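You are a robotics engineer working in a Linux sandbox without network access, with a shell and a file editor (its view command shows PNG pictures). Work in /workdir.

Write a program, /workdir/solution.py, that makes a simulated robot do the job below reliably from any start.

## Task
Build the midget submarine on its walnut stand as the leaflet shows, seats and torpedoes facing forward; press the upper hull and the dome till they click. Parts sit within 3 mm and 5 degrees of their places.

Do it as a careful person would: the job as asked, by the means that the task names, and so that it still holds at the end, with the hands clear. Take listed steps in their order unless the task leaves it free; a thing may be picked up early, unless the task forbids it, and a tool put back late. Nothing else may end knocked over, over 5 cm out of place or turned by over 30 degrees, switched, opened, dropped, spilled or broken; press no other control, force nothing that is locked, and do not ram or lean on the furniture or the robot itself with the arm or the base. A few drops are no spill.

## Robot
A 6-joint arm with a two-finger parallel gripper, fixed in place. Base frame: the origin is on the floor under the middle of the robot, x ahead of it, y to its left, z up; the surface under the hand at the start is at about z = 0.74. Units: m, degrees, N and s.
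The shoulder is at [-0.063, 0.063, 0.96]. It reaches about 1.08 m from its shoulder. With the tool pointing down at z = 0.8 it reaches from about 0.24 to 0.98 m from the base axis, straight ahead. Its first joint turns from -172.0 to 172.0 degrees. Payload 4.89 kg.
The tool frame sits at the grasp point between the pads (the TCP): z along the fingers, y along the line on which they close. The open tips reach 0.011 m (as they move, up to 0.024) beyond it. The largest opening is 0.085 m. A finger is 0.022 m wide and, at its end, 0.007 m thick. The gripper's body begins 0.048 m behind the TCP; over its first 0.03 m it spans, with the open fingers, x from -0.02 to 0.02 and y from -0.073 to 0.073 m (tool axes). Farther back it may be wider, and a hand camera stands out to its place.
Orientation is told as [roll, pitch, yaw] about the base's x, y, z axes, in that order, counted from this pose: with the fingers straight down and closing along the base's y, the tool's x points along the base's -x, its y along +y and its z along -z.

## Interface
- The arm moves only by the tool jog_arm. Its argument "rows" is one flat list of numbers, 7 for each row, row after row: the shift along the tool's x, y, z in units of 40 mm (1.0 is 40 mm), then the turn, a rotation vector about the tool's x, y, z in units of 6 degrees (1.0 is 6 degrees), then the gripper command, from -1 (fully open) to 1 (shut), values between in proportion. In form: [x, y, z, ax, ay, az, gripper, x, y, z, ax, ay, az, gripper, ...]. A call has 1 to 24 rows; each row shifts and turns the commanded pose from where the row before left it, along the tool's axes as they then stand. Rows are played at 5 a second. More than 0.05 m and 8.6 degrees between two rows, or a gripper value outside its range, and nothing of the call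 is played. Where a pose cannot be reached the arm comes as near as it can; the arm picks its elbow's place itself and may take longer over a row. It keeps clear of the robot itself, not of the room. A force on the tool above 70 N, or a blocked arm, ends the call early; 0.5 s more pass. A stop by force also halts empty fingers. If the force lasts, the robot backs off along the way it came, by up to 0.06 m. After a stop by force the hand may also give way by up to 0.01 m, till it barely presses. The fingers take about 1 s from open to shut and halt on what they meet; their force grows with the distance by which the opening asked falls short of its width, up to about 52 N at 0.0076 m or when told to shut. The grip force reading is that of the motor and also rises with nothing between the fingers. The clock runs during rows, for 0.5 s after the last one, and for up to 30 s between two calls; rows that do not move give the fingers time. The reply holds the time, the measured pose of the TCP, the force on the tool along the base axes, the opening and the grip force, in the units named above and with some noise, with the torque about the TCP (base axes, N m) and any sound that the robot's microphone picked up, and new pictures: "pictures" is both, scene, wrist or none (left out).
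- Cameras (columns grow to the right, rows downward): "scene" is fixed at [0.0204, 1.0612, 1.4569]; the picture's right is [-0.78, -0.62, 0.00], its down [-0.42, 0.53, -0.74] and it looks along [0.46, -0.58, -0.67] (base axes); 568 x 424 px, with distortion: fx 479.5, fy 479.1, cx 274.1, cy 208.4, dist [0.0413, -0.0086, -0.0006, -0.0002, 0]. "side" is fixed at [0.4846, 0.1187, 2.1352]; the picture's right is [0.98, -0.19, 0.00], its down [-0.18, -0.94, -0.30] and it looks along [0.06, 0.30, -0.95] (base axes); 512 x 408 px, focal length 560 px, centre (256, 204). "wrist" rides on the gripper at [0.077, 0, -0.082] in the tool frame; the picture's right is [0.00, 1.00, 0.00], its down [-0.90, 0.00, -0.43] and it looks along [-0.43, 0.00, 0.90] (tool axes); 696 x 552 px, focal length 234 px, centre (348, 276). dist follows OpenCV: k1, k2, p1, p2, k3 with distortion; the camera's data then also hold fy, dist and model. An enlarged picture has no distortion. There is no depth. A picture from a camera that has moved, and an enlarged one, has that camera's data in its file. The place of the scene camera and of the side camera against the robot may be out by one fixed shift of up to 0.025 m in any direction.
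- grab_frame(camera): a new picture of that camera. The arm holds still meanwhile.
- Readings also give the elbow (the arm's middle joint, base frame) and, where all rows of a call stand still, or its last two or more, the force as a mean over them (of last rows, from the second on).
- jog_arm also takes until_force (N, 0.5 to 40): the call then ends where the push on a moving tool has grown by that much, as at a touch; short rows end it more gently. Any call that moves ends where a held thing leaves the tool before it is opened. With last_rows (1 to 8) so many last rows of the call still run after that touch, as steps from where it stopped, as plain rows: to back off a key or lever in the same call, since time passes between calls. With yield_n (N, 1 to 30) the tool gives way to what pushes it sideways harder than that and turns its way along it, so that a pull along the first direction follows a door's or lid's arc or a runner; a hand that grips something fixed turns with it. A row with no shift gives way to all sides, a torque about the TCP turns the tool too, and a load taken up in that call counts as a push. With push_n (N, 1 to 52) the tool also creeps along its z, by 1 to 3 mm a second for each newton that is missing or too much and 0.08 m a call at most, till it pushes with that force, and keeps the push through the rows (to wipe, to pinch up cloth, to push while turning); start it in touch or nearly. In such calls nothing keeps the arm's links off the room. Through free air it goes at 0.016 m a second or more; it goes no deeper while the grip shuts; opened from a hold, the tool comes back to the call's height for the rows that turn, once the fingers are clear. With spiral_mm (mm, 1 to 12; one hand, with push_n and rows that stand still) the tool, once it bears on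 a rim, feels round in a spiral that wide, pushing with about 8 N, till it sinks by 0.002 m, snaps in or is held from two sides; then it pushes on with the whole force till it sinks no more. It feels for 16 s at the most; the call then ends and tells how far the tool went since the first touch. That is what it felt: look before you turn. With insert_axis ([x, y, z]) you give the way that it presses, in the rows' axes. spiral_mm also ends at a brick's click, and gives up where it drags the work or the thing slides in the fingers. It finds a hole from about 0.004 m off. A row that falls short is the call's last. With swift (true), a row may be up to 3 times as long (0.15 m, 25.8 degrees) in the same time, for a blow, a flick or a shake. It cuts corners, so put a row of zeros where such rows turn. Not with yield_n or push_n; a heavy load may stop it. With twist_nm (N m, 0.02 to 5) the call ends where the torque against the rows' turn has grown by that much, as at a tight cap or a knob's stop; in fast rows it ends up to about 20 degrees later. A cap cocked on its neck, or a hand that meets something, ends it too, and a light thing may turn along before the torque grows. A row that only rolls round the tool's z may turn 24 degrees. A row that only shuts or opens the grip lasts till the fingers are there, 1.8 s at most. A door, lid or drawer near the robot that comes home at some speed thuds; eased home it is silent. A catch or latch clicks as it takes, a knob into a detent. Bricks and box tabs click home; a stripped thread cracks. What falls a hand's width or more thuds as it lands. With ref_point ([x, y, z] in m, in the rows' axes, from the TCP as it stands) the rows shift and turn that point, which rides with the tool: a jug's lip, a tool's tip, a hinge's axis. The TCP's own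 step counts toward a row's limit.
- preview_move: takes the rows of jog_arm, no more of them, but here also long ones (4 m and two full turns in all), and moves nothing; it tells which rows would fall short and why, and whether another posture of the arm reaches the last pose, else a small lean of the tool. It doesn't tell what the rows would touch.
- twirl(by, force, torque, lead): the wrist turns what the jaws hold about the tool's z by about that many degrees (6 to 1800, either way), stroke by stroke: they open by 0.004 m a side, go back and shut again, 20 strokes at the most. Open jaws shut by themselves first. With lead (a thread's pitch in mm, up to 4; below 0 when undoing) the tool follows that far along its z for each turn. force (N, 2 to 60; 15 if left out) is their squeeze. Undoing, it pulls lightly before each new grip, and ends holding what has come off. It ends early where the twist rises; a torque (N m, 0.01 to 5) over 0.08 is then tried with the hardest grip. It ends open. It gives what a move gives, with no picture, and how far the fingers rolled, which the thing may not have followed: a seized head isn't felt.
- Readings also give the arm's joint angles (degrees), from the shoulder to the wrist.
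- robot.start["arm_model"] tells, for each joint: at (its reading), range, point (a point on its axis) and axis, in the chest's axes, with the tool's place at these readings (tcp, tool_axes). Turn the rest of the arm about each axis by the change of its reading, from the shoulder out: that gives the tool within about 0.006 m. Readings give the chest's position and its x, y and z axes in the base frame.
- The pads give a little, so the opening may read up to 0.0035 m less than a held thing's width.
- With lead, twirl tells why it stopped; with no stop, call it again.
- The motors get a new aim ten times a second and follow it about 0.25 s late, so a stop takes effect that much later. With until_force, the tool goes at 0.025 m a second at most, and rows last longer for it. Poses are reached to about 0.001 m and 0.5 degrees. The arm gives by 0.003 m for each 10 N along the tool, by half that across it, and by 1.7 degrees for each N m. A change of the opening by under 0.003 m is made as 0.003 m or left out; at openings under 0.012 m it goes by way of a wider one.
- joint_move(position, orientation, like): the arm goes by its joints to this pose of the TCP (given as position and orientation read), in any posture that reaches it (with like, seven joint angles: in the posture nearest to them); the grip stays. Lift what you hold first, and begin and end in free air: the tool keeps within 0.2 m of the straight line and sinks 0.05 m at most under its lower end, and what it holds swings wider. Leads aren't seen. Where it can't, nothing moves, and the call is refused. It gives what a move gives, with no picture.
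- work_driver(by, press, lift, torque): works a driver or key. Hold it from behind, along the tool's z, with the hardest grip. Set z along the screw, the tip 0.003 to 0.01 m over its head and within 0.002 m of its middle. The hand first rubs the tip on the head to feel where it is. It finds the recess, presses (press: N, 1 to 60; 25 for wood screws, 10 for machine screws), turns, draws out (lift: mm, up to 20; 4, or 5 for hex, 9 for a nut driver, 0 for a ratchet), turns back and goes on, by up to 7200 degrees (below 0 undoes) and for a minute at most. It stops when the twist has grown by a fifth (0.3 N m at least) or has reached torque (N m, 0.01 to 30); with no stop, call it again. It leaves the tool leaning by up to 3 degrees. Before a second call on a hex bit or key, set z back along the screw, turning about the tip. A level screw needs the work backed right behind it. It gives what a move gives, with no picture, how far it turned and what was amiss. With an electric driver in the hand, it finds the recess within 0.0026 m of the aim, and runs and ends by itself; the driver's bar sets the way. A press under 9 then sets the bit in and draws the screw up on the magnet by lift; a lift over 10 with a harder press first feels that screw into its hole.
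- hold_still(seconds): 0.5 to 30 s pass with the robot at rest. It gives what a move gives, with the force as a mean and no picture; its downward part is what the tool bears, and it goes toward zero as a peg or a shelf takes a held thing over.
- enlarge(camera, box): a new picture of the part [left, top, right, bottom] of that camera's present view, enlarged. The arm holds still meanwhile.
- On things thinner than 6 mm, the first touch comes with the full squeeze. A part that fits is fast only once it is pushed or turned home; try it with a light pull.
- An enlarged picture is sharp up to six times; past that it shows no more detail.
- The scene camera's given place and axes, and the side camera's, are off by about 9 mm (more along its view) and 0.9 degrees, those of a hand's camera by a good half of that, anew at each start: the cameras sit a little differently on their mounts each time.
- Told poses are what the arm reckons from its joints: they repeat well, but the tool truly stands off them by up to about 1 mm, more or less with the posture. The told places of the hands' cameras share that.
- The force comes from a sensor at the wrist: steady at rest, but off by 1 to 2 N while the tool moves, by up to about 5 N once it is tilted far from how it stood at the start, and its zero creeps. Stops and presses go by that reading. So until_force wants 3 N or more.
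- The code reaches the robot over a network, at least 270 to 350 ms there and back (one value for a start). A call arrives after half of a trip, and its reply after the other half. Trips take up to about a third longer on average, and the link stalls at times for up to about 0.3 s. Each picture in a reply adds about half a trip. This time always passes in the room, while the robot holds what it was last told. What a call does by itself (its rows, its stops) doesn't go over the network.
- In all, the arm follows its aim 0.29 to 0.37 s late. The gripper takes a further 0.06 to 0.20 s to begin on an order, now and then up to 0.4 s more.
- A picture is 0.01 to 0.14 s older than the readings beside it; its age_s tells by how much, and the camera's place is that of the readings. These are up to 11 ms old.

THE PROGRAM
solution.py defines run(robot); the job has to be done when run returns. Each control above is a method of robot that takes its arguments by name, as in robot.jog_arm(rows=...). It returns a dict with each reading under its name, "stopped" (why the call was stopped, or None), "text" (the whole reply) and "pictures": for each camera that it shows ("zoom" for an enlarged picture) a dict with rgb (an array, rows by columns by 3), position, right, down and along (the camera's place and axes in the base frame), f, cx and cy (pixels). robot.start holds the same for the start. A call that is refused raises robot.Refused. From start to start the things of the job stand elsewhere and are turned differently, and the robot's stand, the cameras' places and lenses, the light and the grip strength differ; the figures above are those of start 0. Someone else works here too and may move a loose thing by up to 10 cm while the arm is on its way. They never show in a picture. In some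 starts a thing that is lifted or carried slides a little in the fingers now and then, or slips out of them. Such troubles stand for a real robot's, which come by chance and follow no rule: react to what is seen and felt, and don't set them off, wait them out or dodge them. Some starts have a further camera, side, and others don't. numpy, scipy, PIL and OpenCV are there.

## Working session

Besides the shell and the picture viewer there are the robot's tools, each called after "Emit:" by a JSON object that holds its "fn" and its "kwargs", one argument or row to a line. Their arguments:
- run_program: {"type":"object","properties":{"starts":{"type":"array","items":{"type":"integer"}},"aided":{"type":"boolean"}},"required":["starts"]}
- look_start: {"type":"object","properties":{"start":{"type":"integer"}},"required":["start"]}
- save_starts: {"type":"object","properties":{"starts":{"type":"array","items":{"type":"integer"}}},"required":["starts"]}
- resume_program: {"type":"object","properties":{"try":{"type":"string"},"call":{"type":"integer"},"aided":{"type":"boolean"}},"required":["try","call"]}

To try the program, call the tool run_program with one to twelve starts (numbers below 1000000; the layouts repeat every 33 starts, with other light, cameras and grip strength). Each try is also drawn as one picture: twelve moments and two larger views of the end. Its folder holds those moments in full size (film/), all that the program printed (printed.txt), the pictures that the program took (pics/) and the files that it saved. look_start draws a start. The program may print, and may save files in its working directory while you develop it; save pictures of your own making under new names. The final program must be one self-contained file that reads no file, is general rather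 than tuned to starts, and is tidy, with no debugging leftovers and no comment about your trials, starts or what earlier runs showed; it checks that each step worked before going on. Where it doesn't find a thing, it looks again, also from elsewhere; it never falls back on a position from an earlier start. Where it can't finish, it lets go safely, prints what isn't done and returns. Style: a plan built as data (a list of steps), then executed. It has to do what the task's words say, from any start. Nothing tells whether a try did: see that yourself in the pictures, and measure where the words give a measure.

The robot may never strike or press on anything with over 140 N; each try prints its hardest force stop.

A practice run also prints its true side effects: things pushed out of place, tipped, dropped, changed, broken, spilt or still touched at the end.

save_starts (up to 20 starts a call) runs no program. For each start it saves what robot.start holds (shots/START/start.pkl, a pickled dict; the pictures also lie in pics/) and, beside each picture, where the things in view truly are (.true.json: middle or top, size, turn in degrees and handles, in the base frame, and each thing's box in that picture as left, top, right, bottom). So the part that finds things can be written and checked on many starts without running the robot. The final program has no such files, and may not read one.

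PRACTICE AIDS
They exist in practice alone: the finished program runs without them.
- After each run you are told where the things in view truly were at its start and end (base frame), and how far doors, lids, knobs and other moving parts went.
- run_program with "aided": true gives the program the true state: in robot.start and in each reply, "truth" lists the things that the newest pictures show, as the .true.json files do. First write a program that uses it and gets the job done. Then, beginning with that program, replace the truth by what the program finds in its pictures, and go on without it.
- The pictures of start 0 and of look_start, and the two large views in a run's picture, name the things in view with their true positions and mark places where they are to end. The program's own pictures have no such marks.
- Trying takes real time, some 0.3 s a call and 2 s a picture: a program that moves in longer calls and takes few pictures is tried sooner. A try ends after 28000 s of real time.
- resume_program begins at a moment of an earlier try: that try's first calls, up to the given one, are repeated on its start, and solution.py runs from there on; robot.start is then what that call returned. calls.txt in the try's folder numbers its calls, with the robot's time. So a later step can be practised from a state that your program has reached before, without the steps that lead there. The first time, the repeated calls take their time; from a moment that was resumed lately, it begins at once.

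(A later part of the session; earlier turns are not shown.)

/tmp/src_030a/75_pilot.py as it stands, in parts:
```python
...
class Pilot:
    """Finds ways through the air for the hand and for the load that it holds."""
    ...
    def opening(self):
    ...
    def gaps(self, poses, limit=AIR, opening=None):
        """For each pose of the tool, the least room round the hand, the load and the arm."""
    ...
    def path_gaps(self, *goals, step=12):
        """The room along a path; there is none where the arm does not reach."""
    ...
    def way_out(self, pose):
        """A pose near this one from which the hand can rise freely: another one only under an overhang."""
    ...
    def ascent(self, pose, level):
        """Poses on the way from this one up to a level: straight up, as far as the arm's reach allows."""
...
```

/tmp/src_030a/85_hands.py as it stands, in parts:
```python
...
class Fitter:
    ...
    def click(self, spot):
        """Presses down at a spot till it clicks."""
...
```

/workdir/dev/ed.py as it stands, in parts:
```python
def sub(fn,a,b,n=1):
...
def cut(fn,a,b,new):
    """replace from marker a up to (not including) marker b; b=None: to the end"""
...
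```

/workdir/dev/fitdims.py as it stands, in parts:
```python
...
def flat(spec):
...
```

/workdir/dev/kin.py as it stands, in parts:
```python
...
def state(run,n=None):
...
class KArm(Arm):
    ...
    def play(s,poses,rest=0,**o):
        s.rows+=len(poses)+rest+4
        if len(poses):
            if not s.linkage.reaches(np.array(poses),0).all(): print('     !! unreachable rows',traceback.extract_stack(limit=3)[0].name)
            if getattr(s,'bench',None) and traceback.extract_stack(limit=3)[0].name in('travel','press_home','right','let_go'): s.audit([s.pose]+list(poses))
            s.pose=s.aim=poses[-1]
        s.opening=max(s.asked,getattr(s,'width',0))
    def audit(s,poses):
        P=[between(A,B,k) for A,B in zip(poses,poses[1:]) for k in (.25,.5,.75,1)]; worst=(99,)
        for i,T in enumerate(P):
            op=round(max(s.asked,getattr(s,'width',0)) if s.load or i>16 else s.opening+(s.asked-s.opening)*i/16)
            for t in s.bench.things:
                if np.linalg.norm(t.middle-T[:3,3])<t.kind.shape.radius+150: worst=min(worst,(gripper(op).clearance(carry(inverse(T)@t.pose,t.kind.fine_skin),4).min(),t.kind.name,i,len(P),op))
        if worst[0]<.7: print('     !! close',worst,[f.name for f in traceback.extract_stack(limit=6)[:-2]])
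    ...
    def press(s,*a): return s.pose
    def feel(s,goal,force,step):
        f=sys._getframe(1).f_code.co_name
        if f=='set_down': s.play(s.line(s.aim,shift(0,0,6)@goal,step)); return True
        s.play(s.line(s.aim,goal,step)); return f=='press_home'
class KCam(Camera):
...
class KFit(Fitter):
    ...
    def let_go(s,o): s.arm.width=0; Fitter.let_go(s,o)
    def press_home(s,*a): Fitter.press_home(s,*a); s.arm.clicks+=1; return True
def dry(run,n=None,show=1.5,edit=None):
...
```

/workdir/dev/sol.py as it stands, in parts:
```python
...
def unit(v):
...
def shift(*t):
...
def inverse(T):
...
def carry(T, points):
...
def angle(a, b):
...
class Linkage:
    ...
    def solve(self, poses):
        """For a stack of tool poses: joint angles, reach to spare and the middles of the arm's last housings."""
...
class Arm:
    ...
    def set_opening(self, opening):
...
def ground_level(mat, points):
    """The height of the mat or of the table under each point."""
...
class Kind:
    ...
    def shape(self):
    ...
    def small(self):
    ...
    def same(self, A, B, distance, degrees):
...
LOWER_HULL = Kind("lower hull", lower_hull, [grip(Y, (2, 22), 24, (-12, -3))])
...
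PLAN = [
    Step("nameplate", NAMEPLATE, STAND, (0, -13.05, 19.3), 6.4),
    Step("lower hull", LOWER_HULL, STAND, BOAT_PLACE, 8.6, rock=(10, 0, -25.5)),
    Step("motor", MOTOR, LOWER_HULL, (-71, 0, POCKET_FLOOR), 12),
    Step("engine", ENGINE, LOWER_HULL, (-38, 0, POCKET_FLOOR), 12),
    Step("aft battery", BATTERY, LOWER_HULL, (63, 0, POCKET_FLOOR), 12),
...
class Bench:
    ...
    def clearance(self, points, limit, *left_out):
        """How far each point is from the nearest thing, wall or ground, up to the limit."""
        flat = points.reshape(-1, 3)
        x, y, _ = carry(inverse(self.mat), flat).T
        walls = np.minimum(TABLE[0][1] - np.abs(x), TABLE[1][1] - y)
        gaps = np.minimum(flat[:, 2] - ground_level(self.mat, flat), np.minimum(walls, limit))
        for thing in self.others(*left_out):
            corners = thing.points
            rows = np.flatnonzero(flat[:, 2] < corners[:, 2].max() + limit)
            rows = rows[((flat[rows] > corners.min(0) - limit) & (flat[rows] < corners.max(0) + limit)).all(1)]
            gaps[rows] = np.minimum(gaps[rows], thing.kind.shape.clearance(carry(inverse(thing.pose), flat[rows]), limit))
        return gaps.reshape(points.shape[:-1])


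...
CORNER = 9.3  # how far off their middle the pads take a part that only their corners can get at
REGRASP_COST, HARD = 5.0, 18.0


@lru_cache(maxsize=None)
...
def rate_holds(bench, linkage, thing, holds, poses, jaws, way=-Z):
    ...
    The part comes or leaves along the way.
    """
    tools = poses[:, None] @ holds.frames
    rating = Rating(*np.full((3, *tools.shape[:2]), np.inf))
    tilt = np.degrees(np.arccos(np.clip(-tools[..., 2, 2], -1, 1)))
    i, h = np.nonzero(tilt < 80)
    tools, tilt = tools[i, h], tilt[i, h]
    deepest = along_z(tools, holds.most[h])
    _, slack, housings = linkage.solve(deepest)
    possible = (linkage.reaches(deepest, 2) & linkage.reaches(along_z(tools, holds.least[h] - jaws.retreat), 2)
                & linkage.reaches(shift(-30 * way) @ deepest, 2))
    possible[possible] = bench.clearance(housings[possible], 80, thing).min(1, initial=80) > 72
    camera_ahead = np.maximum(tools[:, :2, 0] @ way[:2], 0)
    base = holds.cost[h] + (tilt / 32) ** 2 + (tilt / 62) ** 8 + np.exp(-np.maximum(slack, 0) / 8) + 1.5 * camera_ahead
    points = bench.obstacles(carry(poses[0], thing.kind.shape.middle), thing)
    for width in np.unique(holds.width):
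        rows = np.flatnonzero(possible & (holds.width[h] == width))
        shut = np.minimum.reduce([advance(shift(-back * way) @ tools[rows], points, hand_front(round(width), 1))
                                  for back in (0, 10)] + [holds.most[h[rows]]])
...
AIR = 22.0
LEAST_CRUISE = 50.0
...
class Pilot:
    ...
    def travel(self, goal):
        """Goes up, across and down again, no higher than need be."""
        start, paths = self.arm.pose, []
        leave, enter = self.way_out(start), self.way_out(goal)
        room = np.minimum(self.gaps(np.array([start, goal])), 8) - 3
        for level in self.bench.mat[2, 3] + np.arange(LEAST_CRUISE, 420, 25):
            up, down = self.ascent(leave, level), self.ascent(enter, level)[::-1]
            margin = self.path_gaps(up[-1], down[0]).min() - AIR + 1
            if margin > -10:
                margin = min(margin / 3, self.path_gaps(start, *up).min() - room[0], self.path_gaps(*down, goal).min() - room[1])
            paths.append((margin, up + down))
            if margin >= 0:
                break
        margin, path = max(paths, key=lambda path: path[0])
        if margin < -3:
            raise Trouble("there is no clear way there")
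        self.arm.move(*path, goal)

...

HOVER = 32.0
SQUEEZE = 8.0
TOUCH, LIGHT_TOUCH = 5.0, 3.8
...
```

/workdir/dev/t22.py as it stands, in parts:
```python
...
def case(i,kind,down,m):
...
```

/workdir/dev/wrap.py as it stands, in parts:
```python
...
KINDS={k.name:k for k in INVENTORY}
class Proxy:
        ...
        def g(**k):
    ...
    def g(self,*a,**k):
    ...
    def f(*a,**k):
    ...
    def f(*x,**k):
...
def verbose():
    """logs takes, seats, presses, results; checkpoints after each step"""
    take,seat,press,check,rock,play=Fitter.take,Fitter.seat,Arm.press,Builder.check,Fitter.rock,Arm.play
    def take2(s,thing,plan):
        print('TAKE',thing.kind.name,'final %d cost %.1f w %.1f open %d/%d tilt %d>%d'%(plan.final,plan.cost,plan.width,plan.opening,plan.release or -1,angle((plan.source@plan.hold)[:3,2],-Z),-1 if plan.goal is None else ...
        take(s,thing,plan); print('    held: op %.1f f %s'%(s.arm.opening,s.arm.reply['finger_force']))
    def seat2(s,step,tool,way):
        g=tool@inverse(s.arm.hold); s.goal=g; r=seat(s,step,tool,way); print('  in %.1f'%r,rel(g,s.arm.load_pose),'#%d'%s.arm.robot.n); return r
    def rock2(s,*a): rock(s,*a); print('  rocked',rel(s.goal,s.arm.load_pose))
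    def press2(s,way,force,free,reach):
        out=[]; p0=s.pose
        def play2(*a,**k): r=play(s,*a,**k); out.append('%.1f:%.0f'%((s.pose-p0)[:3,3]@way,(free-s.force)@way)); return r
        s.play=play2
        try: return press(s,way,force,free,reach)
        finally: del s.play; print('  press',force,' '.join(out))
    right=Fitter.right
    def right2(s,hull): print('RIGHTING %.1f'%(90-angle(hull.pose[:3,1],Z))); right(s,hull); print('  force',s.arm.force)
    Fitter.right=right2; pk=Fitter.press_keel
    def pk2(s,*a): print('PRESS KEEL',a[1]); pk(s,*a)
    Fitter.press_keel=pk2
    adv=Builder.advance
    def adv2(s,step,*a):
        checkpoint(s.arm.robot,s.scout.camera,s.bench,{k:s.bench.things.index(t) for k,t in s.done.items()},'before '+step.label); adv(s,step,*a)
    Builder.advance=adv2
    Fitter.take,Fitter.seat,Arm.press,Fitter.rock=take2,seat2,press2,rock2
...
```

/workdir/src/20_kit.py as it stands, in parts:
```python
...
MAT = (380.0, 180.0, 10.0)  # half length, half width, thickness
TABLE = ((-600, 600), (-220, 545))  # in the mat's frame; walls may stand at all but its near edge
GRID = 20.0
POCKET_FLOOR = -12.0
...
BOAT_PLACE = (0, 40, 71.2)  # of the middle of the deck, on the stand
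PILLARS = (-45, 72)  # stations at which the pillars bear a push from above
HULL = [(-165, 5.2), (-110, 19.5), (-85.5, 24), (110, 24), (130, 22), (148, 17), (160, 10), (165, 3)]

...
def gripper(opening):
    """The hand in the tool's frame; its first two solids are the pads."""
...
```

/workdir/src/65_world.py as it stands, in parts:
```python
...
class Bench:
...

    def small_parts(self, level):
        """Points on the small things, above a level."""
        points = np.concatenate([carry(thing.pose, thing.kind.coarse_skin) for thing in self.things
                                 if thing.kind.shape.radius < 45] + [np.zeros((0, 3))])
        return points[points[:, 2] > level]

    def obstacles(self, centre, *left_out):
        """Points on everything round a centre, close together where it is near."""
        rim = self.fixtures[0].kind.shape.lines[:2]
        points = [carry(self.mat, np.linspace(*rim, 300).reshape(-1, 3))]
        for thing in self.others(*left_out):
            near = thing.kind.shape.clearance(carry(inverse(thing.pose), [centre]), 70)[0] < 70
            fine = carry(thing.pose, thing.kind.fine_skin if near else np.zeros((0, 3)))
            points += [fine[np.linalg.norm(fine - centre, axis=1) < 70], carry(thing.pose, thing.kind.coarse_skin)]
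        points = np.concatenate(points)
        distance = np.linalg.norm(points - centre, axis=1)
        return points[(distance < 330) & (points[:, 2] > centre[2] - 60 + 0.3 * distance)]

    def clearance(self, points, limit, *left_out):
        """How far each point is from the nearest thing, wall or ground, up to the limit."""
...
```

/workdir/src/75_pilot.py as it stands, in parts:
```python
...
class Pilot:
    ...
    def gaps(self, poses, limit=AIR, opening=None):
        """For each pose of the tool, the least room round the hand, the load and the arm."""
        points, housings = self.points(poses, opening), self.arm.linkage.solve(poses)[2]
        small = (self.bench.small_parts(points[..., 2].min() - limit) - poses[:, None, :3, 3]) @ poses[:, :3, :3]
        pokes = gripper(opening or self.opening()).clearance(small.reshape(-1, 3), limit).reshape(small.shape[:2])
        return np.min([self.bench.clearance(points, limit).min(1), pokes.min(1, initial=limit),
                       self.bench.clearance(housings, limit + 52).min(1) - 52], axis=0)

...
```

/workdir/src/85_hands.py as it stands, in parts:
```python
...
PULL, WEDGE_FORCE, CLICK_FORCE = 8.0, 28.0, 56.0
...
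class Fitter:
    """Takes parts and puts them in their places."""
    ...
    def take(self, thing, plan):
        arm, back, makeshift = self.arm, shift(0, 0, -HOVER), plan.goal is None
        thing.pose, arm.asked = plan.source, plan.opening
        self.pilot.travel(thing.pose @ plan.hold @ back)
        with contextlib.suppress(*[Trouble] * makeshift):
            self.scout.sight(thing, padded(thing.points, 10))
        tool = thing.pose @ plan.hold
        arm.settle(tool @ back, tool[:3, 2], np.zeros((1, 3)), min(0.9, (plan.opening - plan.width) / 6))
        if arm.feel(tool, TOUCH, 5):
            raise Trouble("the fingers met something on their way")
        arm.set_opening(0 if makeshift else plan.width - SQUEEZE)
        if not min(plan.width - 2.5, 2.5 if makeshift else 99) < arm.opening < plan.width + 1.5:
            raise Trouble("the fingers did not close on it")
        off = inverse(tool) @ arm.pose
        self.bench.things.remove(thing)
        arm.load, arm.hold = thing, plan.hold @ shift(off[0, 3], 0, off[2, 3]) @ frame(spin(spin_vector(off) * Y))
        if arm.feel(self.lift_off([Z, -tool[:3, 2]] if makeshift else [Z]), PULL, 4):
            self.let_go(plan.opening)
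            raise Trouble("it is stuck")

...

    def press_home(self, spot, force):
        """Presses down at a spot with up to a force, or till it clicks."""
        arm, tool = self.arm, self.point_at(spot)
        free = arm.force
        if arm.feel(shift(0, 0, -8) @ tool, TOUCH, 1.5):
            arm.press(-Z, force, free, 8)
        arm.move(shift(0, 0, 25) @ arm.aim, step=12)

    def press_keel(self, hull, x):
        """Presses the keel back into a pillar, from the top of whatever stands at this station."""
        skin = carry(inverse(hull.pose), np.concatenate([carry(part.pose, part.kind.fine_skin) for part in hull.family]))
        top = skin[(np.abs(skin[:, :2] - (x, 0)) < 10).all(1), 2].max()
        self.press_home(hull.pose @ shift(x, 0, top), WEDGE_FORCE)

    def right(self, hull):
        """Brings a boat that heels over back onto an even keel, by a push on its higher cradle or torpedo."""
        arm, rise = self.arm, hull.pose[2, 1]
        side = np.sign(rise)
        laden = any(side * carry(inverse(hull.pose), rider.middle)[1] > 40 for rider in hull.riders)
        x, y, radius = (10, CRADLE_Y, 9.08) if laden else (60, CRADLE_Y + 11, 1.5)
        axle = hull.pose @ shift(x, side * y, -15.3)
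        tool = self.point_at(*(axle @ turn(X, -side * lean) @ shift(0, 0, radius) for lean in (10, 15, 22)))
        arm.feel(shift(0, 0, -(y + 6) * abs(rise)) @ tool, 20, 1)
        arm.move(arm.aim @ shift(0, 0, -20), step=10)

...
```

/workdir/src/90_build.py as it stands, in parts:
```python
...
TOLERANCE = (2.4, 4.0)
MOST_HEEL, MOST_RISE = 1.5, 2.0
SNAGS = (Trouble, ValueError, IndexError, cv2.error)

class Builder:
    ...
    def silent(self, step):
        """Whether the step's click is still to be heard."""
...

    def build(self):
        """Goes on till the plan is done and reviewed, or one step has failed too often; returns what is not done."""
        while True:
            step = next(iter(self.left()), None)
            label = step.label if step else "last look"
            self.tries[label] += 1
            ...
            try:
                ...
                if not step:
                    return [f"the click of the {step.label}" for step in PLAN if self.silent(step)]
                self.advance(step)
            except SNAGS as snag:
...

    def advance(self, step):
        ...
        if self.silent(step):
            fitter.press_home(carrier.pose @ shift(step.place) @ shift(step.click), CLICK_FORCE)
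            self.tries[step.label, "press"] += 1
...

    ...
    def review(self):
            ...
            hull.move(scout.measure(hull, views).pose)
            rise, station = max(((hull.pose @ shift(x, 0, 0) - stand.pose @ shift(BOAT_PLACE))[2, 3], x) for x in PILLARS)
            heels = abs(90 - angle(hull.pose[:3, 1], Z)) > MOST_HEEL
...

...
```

View /tmp/a.png

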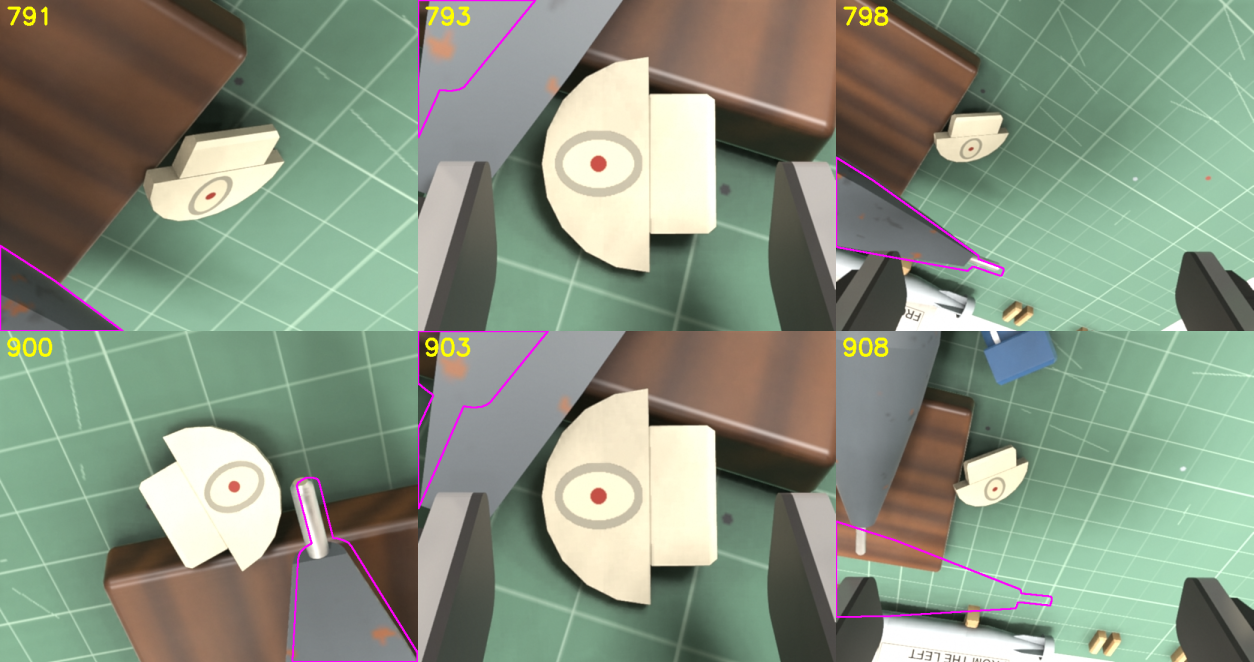

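```bash
cd /workdir/dev; cat > e.py <<'EOF'
from ed import *
sub('src/85_hands.py','''        thing.pose, arm.asked = plan.source, plan.opening
''','''        thing.pose = plan.source
        arm.set_opening(plan.opening)
''')
cut('src/65_world.py','    def small_parts','    def obstacles','''    def spikes(self, level):
        """Points on the small things and at the tips of the large ones, above a level."""
        points = np.concatenate([carry(thing.pose, thing.kind.coarse_skin) if thing.kind.small else thing.points
                                 for thing in self.things] + [np.zeros((0, 3))])
        return points[points[:, 2] > level]

''')
sub('src/75_pilot.py','''        small = (self.bench.small_parts(points[..., 2].min() - limit) - poses[:, None, :3, 3]) @ poses[:, :3, :3]
        pokes = gripper(opening or self.opening()).clearance(small.reshape(-1, 3), limit).reshape(small.shape[:2])''','''        spikes = (self.bench.spikes(points[..., 2].min() - limit) - poses[:, None, :3, 3]) @ poses[:, :3, :3]
        pokes = gripper(opening or self.opening()).clearance(spikes.reshape(-1, 3), limit).reshape(spikes.shape[:2])''')
cut('src/85_hands.py','    def press_keel','    def right(','')
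sub('src/85_hands.py','''    def press_home(self, spot, force):
        """Presses down at a spot with up to a force, or till it clicks."""''','''    def click(self, spot):
        """Presses down at a spot till it clicks."""''')
sub('src/85_hands.py','arm.press(-Z, force, free, 8)','arm.press(-Z, CLICK_FORCE, free, 8)')
sub('src/90_build.py','fitter.press_home(carrier.pose @ shift(step.place) @ shift(step.click), CLICK_FORCE)','fitter.click(carrier.pose @ shift(step.place) @ shift(step.click))')
cut('src/90_build.py','            rise, station','        shut_in','''            if abs(90 - angle(hull.pose[:3, 1], Z)) < MOST_HEEL or self.tries["righting"] > 5:
                break
            self.tries["righting"] += 1
            self.fitter.right(hull)
''')
sub('src/90_build.py','MOST_HEEL, MOST_RISE = 1.5, 2.0\n','MOST_HEEL = 1.5\n')
sub('src/20_kit.py','PILLARS = (-45, 72)  # stations at which the pillars bear a push from above\n','')
sub('src/90_build.py','''                    return [f"the click of the {step.label}" for step in PLAN if self.silent(step)]
''','''                    return self.flaws()
''')
sub('src/90_build.py','''    def build(self):''','''    def flaws(self):
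        """What is amiss with the finished boat."""
        hull = self.done[LOWER_HULL.name]
        seated = LOWER_HULL.same(hull.pose, hull.carrier.pose @ shift(BOAT_PLACE), 3, 5)
        return [f"the click of the {step.label}" for step in PLAN if self.silent(step)] + ["the boat's seating"] * (not seated)

    def build(self):''')
sub('dev/kin.py','def press_home(s,*a): Fitter.press_home(s,*a)','def click(s,*a): Fitter.click(s,*a)')
sub('dev/kin.py',"return f=='press_home'","return f=='click'")
sub('dev/kin.py',"'travel','press_home'","'travel','click'")
sub('dev/kin.py',"for k in (.25,.5,.75,1)]","for k in np.arange(1,9)/8]")
sub('dev/kin.py',"i>16 else s.opening+(s.asked-s.opening)*i/16","i>32 else s.opening+(s.asked-s.opening)*i/32")
sub('dev/wrap.py',"    Fitter.right=right2; pk=Fitter.press_keel\n    def pk2(s,*a): print('PRESS KEEL',a[1]); pk(s,*a)\n    Fitter.press_keel=pk2\n","    Fitter.right=right2\n")
EOF
python e.py; ../build.sh
cat > t26.py <<'EOF'
import t22,sol
from t22 import *
tr=Pilot.travel
def tr2(s,goal):
    try: tr(s,goal)
    except Trouble:
        st=s.arm.pose; m=inverse(s.bench.mat); leave,enter=s.way_out(st),s.way_out(goal); fr=sys._getframe(1).f_code.co_name
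        print('\n  FAIL in',fr,'from',carry(m,st[:3,3]).round(),(m@st)[:3,2].round(2),'to',carry(m,goal[:3,3]).round(),(m@goal)[:3,2].round(2),'gaps',s.gaps(np.array([st,goal])).round(),'joints',s.arm.linkage.solve(np.array([st,goal]))[0].round().tolist(),s.arm.linkage.solve(np.array([st,goal]))[1].round())
        for level in s.bench.mat[2,3]+np.array([50,150,250,400]):
            up,down=s.ascent(leave,level),s.ascent(enter,level)[::-1]; print('    ',[int(g.min()) for g in (s.path_gaps(st,*up),s.path_gaps(up[-1],down[0]),s.path_gaps(*down,goal))],end='')
        print(); raise SystemExit
Pilot.travel=tr2
for i,name,down in ((258,'bulkhead',(0,.16,.99)),(403,'tail fin',(.81,0,.59)),(420,'air mast',(0,0,1)),(425,'periscope',(0,0,1)),(439,'motor',(0,.97,.25)),(507,'upper hull',(0,0,1))):
    PL=sol.PLAN[:]; k=KINDS[name]; d,m=min(k.footings,key=lambda f:angle(f[0],down))
    try: case(i,k,d,m)
    except SystemExit: pass
    sol.PLAN[:]=PL
EOF
OMP_NUM_THREADS=1 timeout 560 python t26.py 2>&1 | cut -c1-330
```

```text
258 bulkhead [0.   0.16 0.99] m7 [ 34. 122.] 
  FAIL in close_ups from [-343.  -44.  302.] [ 0.84 -0.22 -0.5 ] to [-294.  -17.   88.] [-0.2  -0.09 -0.98] gaps [-7. 22.] joints [[75.0, 63.0, 12.0, 24.0, 128.0, -27.0], [53.0, 35.0, 90.0, 122.0, 78.0, -107.0]] [  4. 238.]
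     [-7, -7, 22]     [-7, -7, 22]     [-7, -7, 22]     [-7, -99, 22]
403 tail fin [0.81 0.   0.59] m22 [289. -71.] 
  FAIL in close_ups from [-175.   42.  115.] [ 0.97  0.01 -0.26] to [-130.   43.  164.] [-0.22 -0.02 -0.98] gaps [22. 22.] joints [[70.0, 81.0, 11.0, 35.0, 151.0, -29.0], [47.0, 39.0, 71.0, 110.0, 77.0, -93.0]] [  4. 152.]
     [22, -99, 22]     [22, -99, 22]     [22, -99, 22]     [22, -99, 22]
420 air mast [-0.  0.  1.] m14 [-96. 127.] 
  FAIL in close_ups from [ 350. -107.   38.] [-0.75  0.43 -0.5 ] to [303. -86.  63.] [ 0.09  0.2  -0.98] gaps [ 7. 22.] joints [[-10.0, 45.0, 94.0, 102.0, 39.0, 46.0], [12.0, 31.0, 109.0, 152.0, 88.0, -8.0]] [259. 340.]
     [7, 7, 22]     [7, 7, 22]     [7, 7, 22]     [7, 7, 22]
425 periscope [-0.  0.  1.] m3 [-213. -128.] 
  FAIL in close_ups from [-338.  -44.  302.] [ 0.84 -0.22 -0.5 ] to [-283.  -42.   89.] [-0.2  -0.09 -0.98] gaps [-3. 22.] joints [[70.0, 65.0, 9.0, 26.0, 131.0, -31.0], [48.0, 36.0, 89.0, 120.0, 78.0, -113.0]] [  2. 232.]
     [-2, -2, 22]     [-2, -2, 22]     [-2, -2, 22]     [-2, -99, 22]
439 motor [-0.    0.97  0.25] m14 [ 18. 114.] 
  FAIL in take from [-312.  -87.   83.] [ 0.12 -0.18 -0.98] to [-354. -126.   41.] [ 0.75  0.43 -0.51] gaps [22.  4.] joints [[62.0, 34.0, 90.0, 112.0, 94.0, 163.0], [85.0, 46.0, 96.0, 126.0, 148.0, -70.0]] [239. 270.]
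     [22, 3, 3]     [22, 3, 3]     [22, 3, 3]     [22, 3, 3]
507 upper hull [0. 0. 1.] m10 [-294.   -1.] 
  FAIL in take from [-256. -143.  287.] [-0.18  0.12 -0.98] to [-365. -125.  189.] [ 0.68  0.18 -0.71] gaps [20.  8.] joints [[62.0, 14.0, 93.0, 117.0, 82.0, -37.0], [85.0, 48.0, 56.0, 81.0, 130.0, 124.0]] [256.  94.]
     [19, -6, 8]     [19, -6, 8]     [19, -1, 8]     [19, 8, 8]
```

```bash
cd /workdir/dev; cat > e.py <<'EOF'
from ed import *
sub('src/20_kit.py',"TABLE = ((-600, 600), (-220, 545))  # in the mat's frame; walls may stand at all but its near edge\n","WALLS = (600.0, 545.0)  # how far the table goes from the mat's middle to the right and to the back\n")
sub('src/65_world.py','''        x, y, _ = carry(inverse(self.mat), flat).T
        walls = np.minimum(TABLE[0][1] - np.abs(x), TABLE[1][1] - y)
        gaps = np.minimum(flat[:, 2] - ground_level(self.mat, flat), np.minimum(walls, limit))
''','''        walls = (WALLS - carry(inverse(self.mat), flat)[:, :2]).min(1, initial=limit)
        gaps = np.minimum(flat[:, 2] - ground_level(self.mat, flat), walls)
''')
sub('src/70_holds.py','''    _, slack, housings = linkage.solve(deepest)
''','''    _, slack, housings = linkage.solve(deepest)
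    housings = np.concatenate([housings, housings[:, :3] - HOVER * tools[:, None, :3, 2]], 1)
''')
sub('src/85_hands.py','HOVER = 32.0\n','')
sub('src/70_holds.py','REGRASP_COST, HARD = 5.0, 18.0\n','REGRASP_COST, HARD = 5.0, 18.0\nHOVER = 32.0  # how far back along the fingers the hand waits before it takes a part\n')
sub('src/75_pilot.py','''        """Goes up, across and down again, no higher than need be."""''','''        """Goes up, across and down again, no higher than need be; failing that, by a detour nearer the base."""''')
sub('src/75_pilot.py','''        for level in self.bench.mat[2, 3] + np.arange(LEAST_CRUISE, 420, 25):
            up, down = self.ascent(leave, level), self.ascent(enter, level)[::-1]
            margin = self.path_gaps(up[-1], down[0]).min() - AIR + 1
''','''        for detour, level in itertools.product((0, 120), self.bench.mat[2, 3] + np.arange(LEAST_CRUISE, 420, 25)):
            up, down = self.ascent(leave, level), self.ascent(enter, level)[::-1]
            across = [shift(-detour * unit(pose[:3, 3] * (1, 1, 0))) @ pose for pose in (up[-1], down[0]) if detour]
            margin = self.path_gaps(up[-1], *across, down[0]).min() - AIR + 1
''')
sub('src/75_pilot.py','paths.append((margin, up + down))','paths.append((margin - detour / 100, up + across + down))')
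EOF
python e.py; ../build.sh; export OMP_NUM_THREADS=1; F='s/0[0-9]+_start//; s/rows [0-9]+s cpu [0-9]+s//; s/[a-z]+( [a-z]+)?(\*?\()/\2/g; s/ +/ /g'
(AUDIT=1 timeout 560 python t26.py 2>&1 | sed -E "$F" | cut -c1-330 > /tmp/o1 & (AUDIT=1 timeout 560 python -c "
from kin import *
import sol
P=sol.PLAN[:]; _,_,d=state('030_start3320',838); sol.PLAN[:]=P[:len(d['extra'])+1]; dry('030_start3320',838,0); sol.PLAN[:]=P[:9+1]; dry('031_start3319',892,0); sol.PLAN[:]=P; dry('029_start3300'); dry('030_start3319')" > /tmp/o2 2>&1); wait); cat /tmp/o1 /tmp/o2 | cut -c1-400
```

```text
258 bulkhead [0. 0.16 0.99] m7 [ 34. 122.] 3322 left 0 *(55.2 21>59 w4/14) *(42.2 30>44 w4/14) (0.5 14>0 w39/49)
403 tail fin [0.81 0. 0.59] m22 [289. -71.] 3326 left 0 (14.5 51>74 w12/18)
420 air mast [-0. 0. 1.] m14 [-96. 127.] 3326 left 0 *(61.8 30>59 w9/12) (6.2 30>59 w16/26)
425 periscope [-0. 0. 1.] m3 [-213. -128.] 3302 left 0 *(52.3 59>60 w10/21) (1.8 30>30 w10/21)
439 motor [-0. 0.97 0.25] m14 [ 18. 114.] 3322 left 0 *(14.0 0>0 w23/33) (9.1 59>44 w21/31)
507 upper hull [0. 0. 1.] m10 [-294. -1.] !! close (np.float64(0.6301628754974377), 'upper hull', 0, 40, 16) ['advance', 'let_go', 'let_go', 'move']
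 !! close (np.float64(-3.5193205345883842), 'upper hull', 111, 112, 0) ['advance', 'click', 'click', 'feel']
 !! close (np.float64(-3.5168048399805474), 'upper hull', 0, 32, 0) ['advance', 'click', 'click', 'move']
3326 left 0 *(58.1 44>45 w48/58) (5.8 44>45 w10/20)
030_start3320 left 0 rows 48s cpu 8s bow casing(13.1 12>74 w61/72)
031_start3319 left 0 rows 134s cpu 30s bulkhead*(6.8 60>-1 w31/42) bulkhead*(23.1 31>0 w31/42) bulkhead*(11.6 29>34 w39/49) bulkhead(3.3 25>4 w39/44)
     !! close (np.float64(-3.5000014313241135), 'upper hull', 111, 112, 0) ['advance', 'click', 'click', 'feel']
     !! close (np.float64(-3.500001244953756), 'upper hull', 0, 32, 0) ['advance', 'click', 'click', 'move']
     !! close (np.float64(-3.7256805714701517), 'dome', 111, 112, 0) ['advance', 'click', 'click', 'feel']
     !! close (np.float64(-3.7256803850997944), 'dome', 0, 32, 0) ['advance', 'click', 'click', 'move']
029_start3300 left 0 rows 757s cpu 84s battery(2.3 29>30 w25/35) bulkhead(1.5 14>15 w39/49) bulkhead(3.1 29>30 w39/49) tail fin*(21.1 23>23 w12/23) tail fin(14.1 66>59 w3/14)
     !! close (np.float64(-3.500001114527662), 'upper hull', 111, 112, 0) ['advance', 'click', 'click', 'feel']
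     !! close (np.float64(-3.5000009694068686), 'upper hull', 0, 32, 0) ['advance', 'click', 'click', 'move']
     !! close (np.float64(-3.444536559249306), 'dome', 111, 112, 0) ['advance', 'click', 'click', 'feel']
     !! close (np.float64(-3.444536414128512), 'dome', 0, 32, 0) ['advance', 'click', 'click', 'move']
030_start3319 left 0 rows 770s cpu 58s battery*(14.9 1>0 w27/37) battery*(9.6 45>44 w27/37) seat(3.4 15>14 w21/31)
```

```bash
cd /workdir; cp solution.py dev/solution_dev.py; cp dev/sol.py solution.py; python -c "import solution"; python -m pyflakes solution.py 2>/dev/null | head
```

```text
(no output)
```

Emit:
{"fn": "run_program", "kwargs": {
  "starts": [3325,3328,3331,3332]
}}

```text
start 3325: the program ran to its end; ended at 1890 s after 818 calls; force stops 0; side effects: none; picture: runs/032_start3325/film.png
truly, at the start (base frame, m): lower hull middle [0.235, 0.635, 0.77], turned -45.0 degrees; blue electric motor middle [0.2, 0.794, 0.764], turned -172.0 degrees; green diesel engine middle [0.404, 0.757, 0.764], turned 13.0 degrees; cream bulkhead middle [0.376, 0.864, 0.766], turned -45.0 degrees; crew seat middle [0.308, 0.985, 0.754], turned -68.0 degrees; red battery bank middle [0.288, 0.747, 0.762], turned -33.0 degrees; cream bulkhead middle [0.327, 0.914, 0.766], turned -45.0 degrees; crew seat middle [0.251, 0.899, 0.764], turned 76.0 degrees; red battery bank middle [0.192, 0.874, 0.758], turned -80.0 degrees; conning tower middle [0.639, 0.485, 0.769], turned -70.0 degrees; silver periscope middle [0.709, 0.426, 0.785], turned -45.0 degrees; black air mast middle [0.778, 0.51, 0.762], turned 172.0 degrees; bow casing middle [0.61, 0.363, 0.756], turned 150.0 degrees; tail fin middle [0.823, 0.45, 0.767], turned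 -174.0 degrees; ring propeller middle [0.535, 0.446, 0.764], turned 128.0 degrees; red-nosed torpedo middle [0.478, 0.762, 0.765], turned -45.0 degrees
truly, at the end (base frame, m): lower hull middle [0.475, 0.612, 0.807], turned -45.0 degrees; blue electric motor middle [0.43, 0.656, 0.823], turned 135.0 degrees; green diesel engine middle [0.453, 0.633, 0.823], turned -45.0 degrees; cream bulkhead middle [0.47, 0.617, 0.825], turned -45.0 degrees; crew seat middle [0.5, 0.587, 0.823], turned -44.0 degrees; red battery bank middle [0.525, 0.562, 0.822], turned -45.0 degrees; cream bulkhead middle [0.511, 0.576, 0.825], turned -45.0 degrees; crew seat middle [0.481, 0.605, 0.823], turned -45.0 degrees; red battery bank middle [0.548, 0.54, 0.821], turned -45.0 degrees; conning tower middle [0.488, 0.599, 0.867], turned -45.0 degrees; silver periscope middle [0.508, 0.58, 0.901], turned -45.0 degrees; black air mast middle [0.468, 0.619, 0.888], turned 173.0 degrees; bow casing middle [0.547, 0.541, 0.855], turned -45.0 degrees; tail fin middle [0.385, 0.701, 0.856], turned -44.0 degrees; ring propeller middle [0.359, 0.726, 0.818], turned 135.0 degrees; red-nosed torpedo middle [0.455, 0.565, 0.806], turned -45.0 degrees
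nameplate: the fingers met something on their way
lower hull: it does not sit in its place
The submarine is built.

start 3328: the program ran to its end; ended at 1687 s after 726 calls; force stops 0; side effects: none; picture: runs/032_start3328/film.png
truly, at the start (base frame, m): lower hull middle [0.376, 0.564, 0.77], turned -45.0 degrees; blue electric motor middle [0.443, 0.648, 0.764], turned -42.0 degrees; green diesel engine middle [0.308, 0.782, 0.759], turned -58.0 degrees; cream bulkhead middle [0.518, 0.793, 0.766], turned -45.0 degrees; crew seat middle [0.436, 0.728, 0.764], turned 67.0 degrees; red battery bank middle [0.4, 0.781, 0.762], turned -127.0 degrees; cream bulkhead middle [0.468, 0.843, 0.766], turned -45.0 degrees; crew seat middle [0.322, 0.808, 0.751], turned 151.0 degrees; red battery bank middle [0.472, 0.682, 0.762], turned 155.0 degrees; conning tower middle [0.743, 0.285, 0.769], turned -45.0 degrees; silver periscope middle [0.85, 0.355, 0.785], turned -45.0 degrees; black air mast middle [0.842, 0.259, 0.772], turned -101.0 degrees; bow casing middle [0.666, 0.591, 0.756], turned -39.0 degrees; tail fin middle [0.799, 0.352, 0.767], turned -33.0 degrees; ring propeller middle [0.854, 0.431, 0.764], turned -32.0 degrees; red-nosed torpedo middle [0.619, 0.692, 0.765], turned -45.0 degrees
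truly, at the end (base frame, m): lower hull middle [0.617, 0.541, 0.807], turned -45.0 degrees; blue electric motor middle [0.573, 0.586, 0.823], turned -45.0 degrees; green diesel engine middle [0.596, 0.562, 0.823], turned -45.0 degrees; cream bulkhead middle [0.613, 0.545, 0.825], turned -45.0 degrees; crew seat middle [0.624, 0.534, 0.823], turned -45.0 degrees; red battery bank middle [0.69, 0.469, 0.821], turned -45.0 degrees; cream bulkhead middle [0.654, 0.505, 0.825], turned -45.0 degrees; crew seat middle [0.642, 0.516, 0.823], turned -45.0 degrees; red battery bank middle [0.667, 0.491, 0.822], turned 135.0 degrees; conning tower middle [0.63, 0.528, 0.867], turned -45.0 degrees; silver periscope middle [0.65, 0.508, 0.901], turned -45.0 degrees; black air mast middle [0.61, 0.548, 0.888], turned -101.0 degrees; bow casing middle [0.689, 0.47, 0.855], turned -44.0 degrees; tail fin middle [0.527, 0.631, 0.856], turned -44.0 degrees; ring propeller middle [0.501, 0.657, 0.818], turned -45.0 degrees; red-nosed torpedo middle [0.597, 0.494, 0.806], turned -45.0 degrees
aft seat: the seat is not where it was
The submarine is built.

start 3331: the program ran to its end; ended at 1761 s after 747 calls; force stops 0; side effects: none; picture: runs/032_start3331/film.png
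truly, at the start (base frame, m): lower hull middle [0.27, 0.529, 0.77], turned -45.0 degrees; blue electric motor middle [0.383, 0.665, 0.764], turned 136.0 degrees; green diesel engine middle [0.42, 0.694, 0.764], turned -136.0 degrees; cream bulkhead middle [0.412, 0.758, 0.766], turned -45.0 degrees; crew seat middle [0.249, 0.798, 0.751], turned -23.0 degrees; red battery bank middle [0.36, 0.605, 0.762], turned 23.0 degrees; cream bulkhead middle [0.362, 0.808, 0.766], turned -45.0 degrees; crew seat middle [0.215, 0.733, 0.764], turned 171.0 degrees; red battery bank middle [0.333, 0.732, 0.762], turned 151.0 degrees; conning tower middle [0.49, 0.392, 0.769], turned -45.0 degrees; silver periscope middle [0.744, 0.32, 0.785], turned -45.0 degrees; black air mast middle [0.696, 0.187, 0.772], turned 176.0 degrees; bow casing middle [0.696, 0.348, 0.756], turned 138.0 degrees; tail fin middle [0.6, 0.333, 0.767], turned -51.0 degrees; ring propeller middle [0.848, 0.33, 0.764], turned -107.0 degrees; red-nosed torpedo middle [0.513, 0.656, 0.765], turned -45.0 degrees
truly, at the end (base frame, m): lower hull middle [0.511, 0.506, 0.807], turned -44.0 degrees; blue electric motor middle [0.466, 0.55, 0.823], turned 135.0 degrees; green diesel engine middle [0.49, 0.526, 0.823], turned -44.0 degrees; cream bulkhead middle [0.507, 0.511, 0.825], turned -44.0 degrees; crew seat middle [0.536, 0.481, 0.823], turned -45.0 degrees; red battery bank middle [0.561, 0.456, 0.822], turned -44.0 degrees; cream bulkhead middle [0.548, 0.47, 0.825], turned -45.0 degrees; crew seat middle [0.518, 0.499, 0.823], turned -44.0 degrees; red battery bank middle [0.584, 0.434, 0.821], turned 136.0 degrees; conning tower middle [0.525, 0.493, 0.867], turned -44.0 degrees; silver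 periscope middle [0.544, 0.474, 0.901], turned -45.0 degrees; black air mast middle [0.504, 0.513, 0.888], turned 178.0 degrees; bow casing middle [0.583, 0.435, 0.855], turned -44.0 degrees; tail fin middle [0.42, 0.594, 0.856], turned -44.0 degrees; ring propeller middle [0.395, 0.62, 0.818], turned 136.0 degrees; red-nosed torpedo middle [0.492, 0.458, 0.806], turned -44.0 degrees
nameplate: it slipped out of the fingers
engine: the engine is not where it was
The submarine is built.

start 3332: the program ran to its end; ended at 1759 s after 783 calls; force stops 0; side effects: none; picture: runs/032_start3332/film.png
truly, at the start (base frame, m): lower hull middle [0.293, 0.652, 0.77], turned -47.0 degrees; blue electric motor middle [0.419, 0.781, 0.764], turned -118.0 degrees; green diesel engine middle [0.478, 0.734, 0.764], turned -163.0 degrees; cream bulkhead middle [0.518, 0.793, 0.766], turned -45.0 degrees; crew seat middle [0.429, 0.847, 0.764], turned 152.0 degrees; red battery bank middle [0.535, 0.701, 0.762], turned 44.0 degrees; cream bulkhead middle [0.468, 0.843, 0.766], turned -45.0 degrees; crew seat middle [0.353, 0.804, 0.764], turned -79.0 degrees; red battery bank middle [0.465, 0.5, 0.762], turned -45.0 degrees; conning tower middle [0.796, 0.424, 0.769], turned -137.0 degrees; silver periscope middle [0.85, 0.355, 0.785], turned -45.0 degrees; black air mast middle [0.965, 0.348, 0.772], turned 30.0 degrees; bow casing middle [0.524, 0.417, 0.756], turned 165.0 degrees; tail fin middle [0.739, 0.284, 0.767], turned 44.0 degrees; ring propeller middle [0.953, 0.453, 0.746], turned 116.0 degrees; red-nosed torpedo middle [0.619, 0.692, 0.765], turned -45.0 degrees
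truly, at the end (base frame, m): lower hull middle [0.618, 0.541, 0.807], turned -45.0 degrees; blue electric motor middle [0.573, 0.585, 0.823], turned -45.0 degrees; green diesel engine middle [0.596, 0.562, 0.823], turned 135.0 degrees; cream bulkhead middle [0.613, 0.546, 0.825], turned -45.0 degrees; crew seat middle [0.625, 0.534, 0.823], turned -45.0 degrees; red battery bank middle [0.69, 0.47, 0.821], turned -45.0 degrees; cream bulkhead middle [0.655, 0.505, 0.825], turned -45.0 degrees; crew seat middle [0.643, 0.517, 0.823], turned -45.0 degrees; red battery bank middle [0.668, 0.491, 0.822], turned -45.0 degrees; conning tower middle [0.631, 0.528, 0.867], turned -45.0 degrees; silver periscope middle [0.65, 0.508, 0.901], turned -44.0 degrees; black air mast middle [0.611, 0.548, 0.888], turned 32.0 degrees; bow casing middle [0.689, 0.47, 0.855], turned -45.0 degrees; tail fin middle [0.527, 0.631, 0.856], turned -44.0 degrees; ring propeller middle [0.502, 0.656, 0.818], turned 135.0 degrees; red-nosed torpedo middle [0.597, 0.494, 0.806], turned -45.0 degrees
engine: it slipped out of the fingers
engine: the engine is not where it was
The submarine is built.
```

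```bash
cd /workdir
cat > dev/ends.py <<'EOF'
"""end pictures of runs: the last close-ups of the final review"""
import sys,glob,cv2,numpy as np
rows=[]
for d in sorted(glob.glob('/workdir/runs/'+sys.argv[1]+'*')):
    fs=sorted(glob.glob(d+'/pics/*_zoom.png'),key=lambda f:int(f.split('/')[-1].split('_')[0]))[-int(sys.argv[2]):]
    ims=[cv2.resize(cv2.imread(f),None,fx=float(sys.argv[3]),fy=float(sys.argv[3]),interpolation=cv2.INTER_AREA) for f in fs]
    cv2.putText(ims[0],d.split('start')[-1],(5,22),0,.7,(255,0,255),2); rows.append(np.hstack(ims))
cv2.imwrite('/tmp/a.png',np.vstack(rows))
EOF
python dev/ends.py 032 4 0.5; ls runs/032_start3325/pics | wc -l; df -h /workdir | tail -1
```

```text
528
/dev/vda        252G  9.2G   72G  12% /
```

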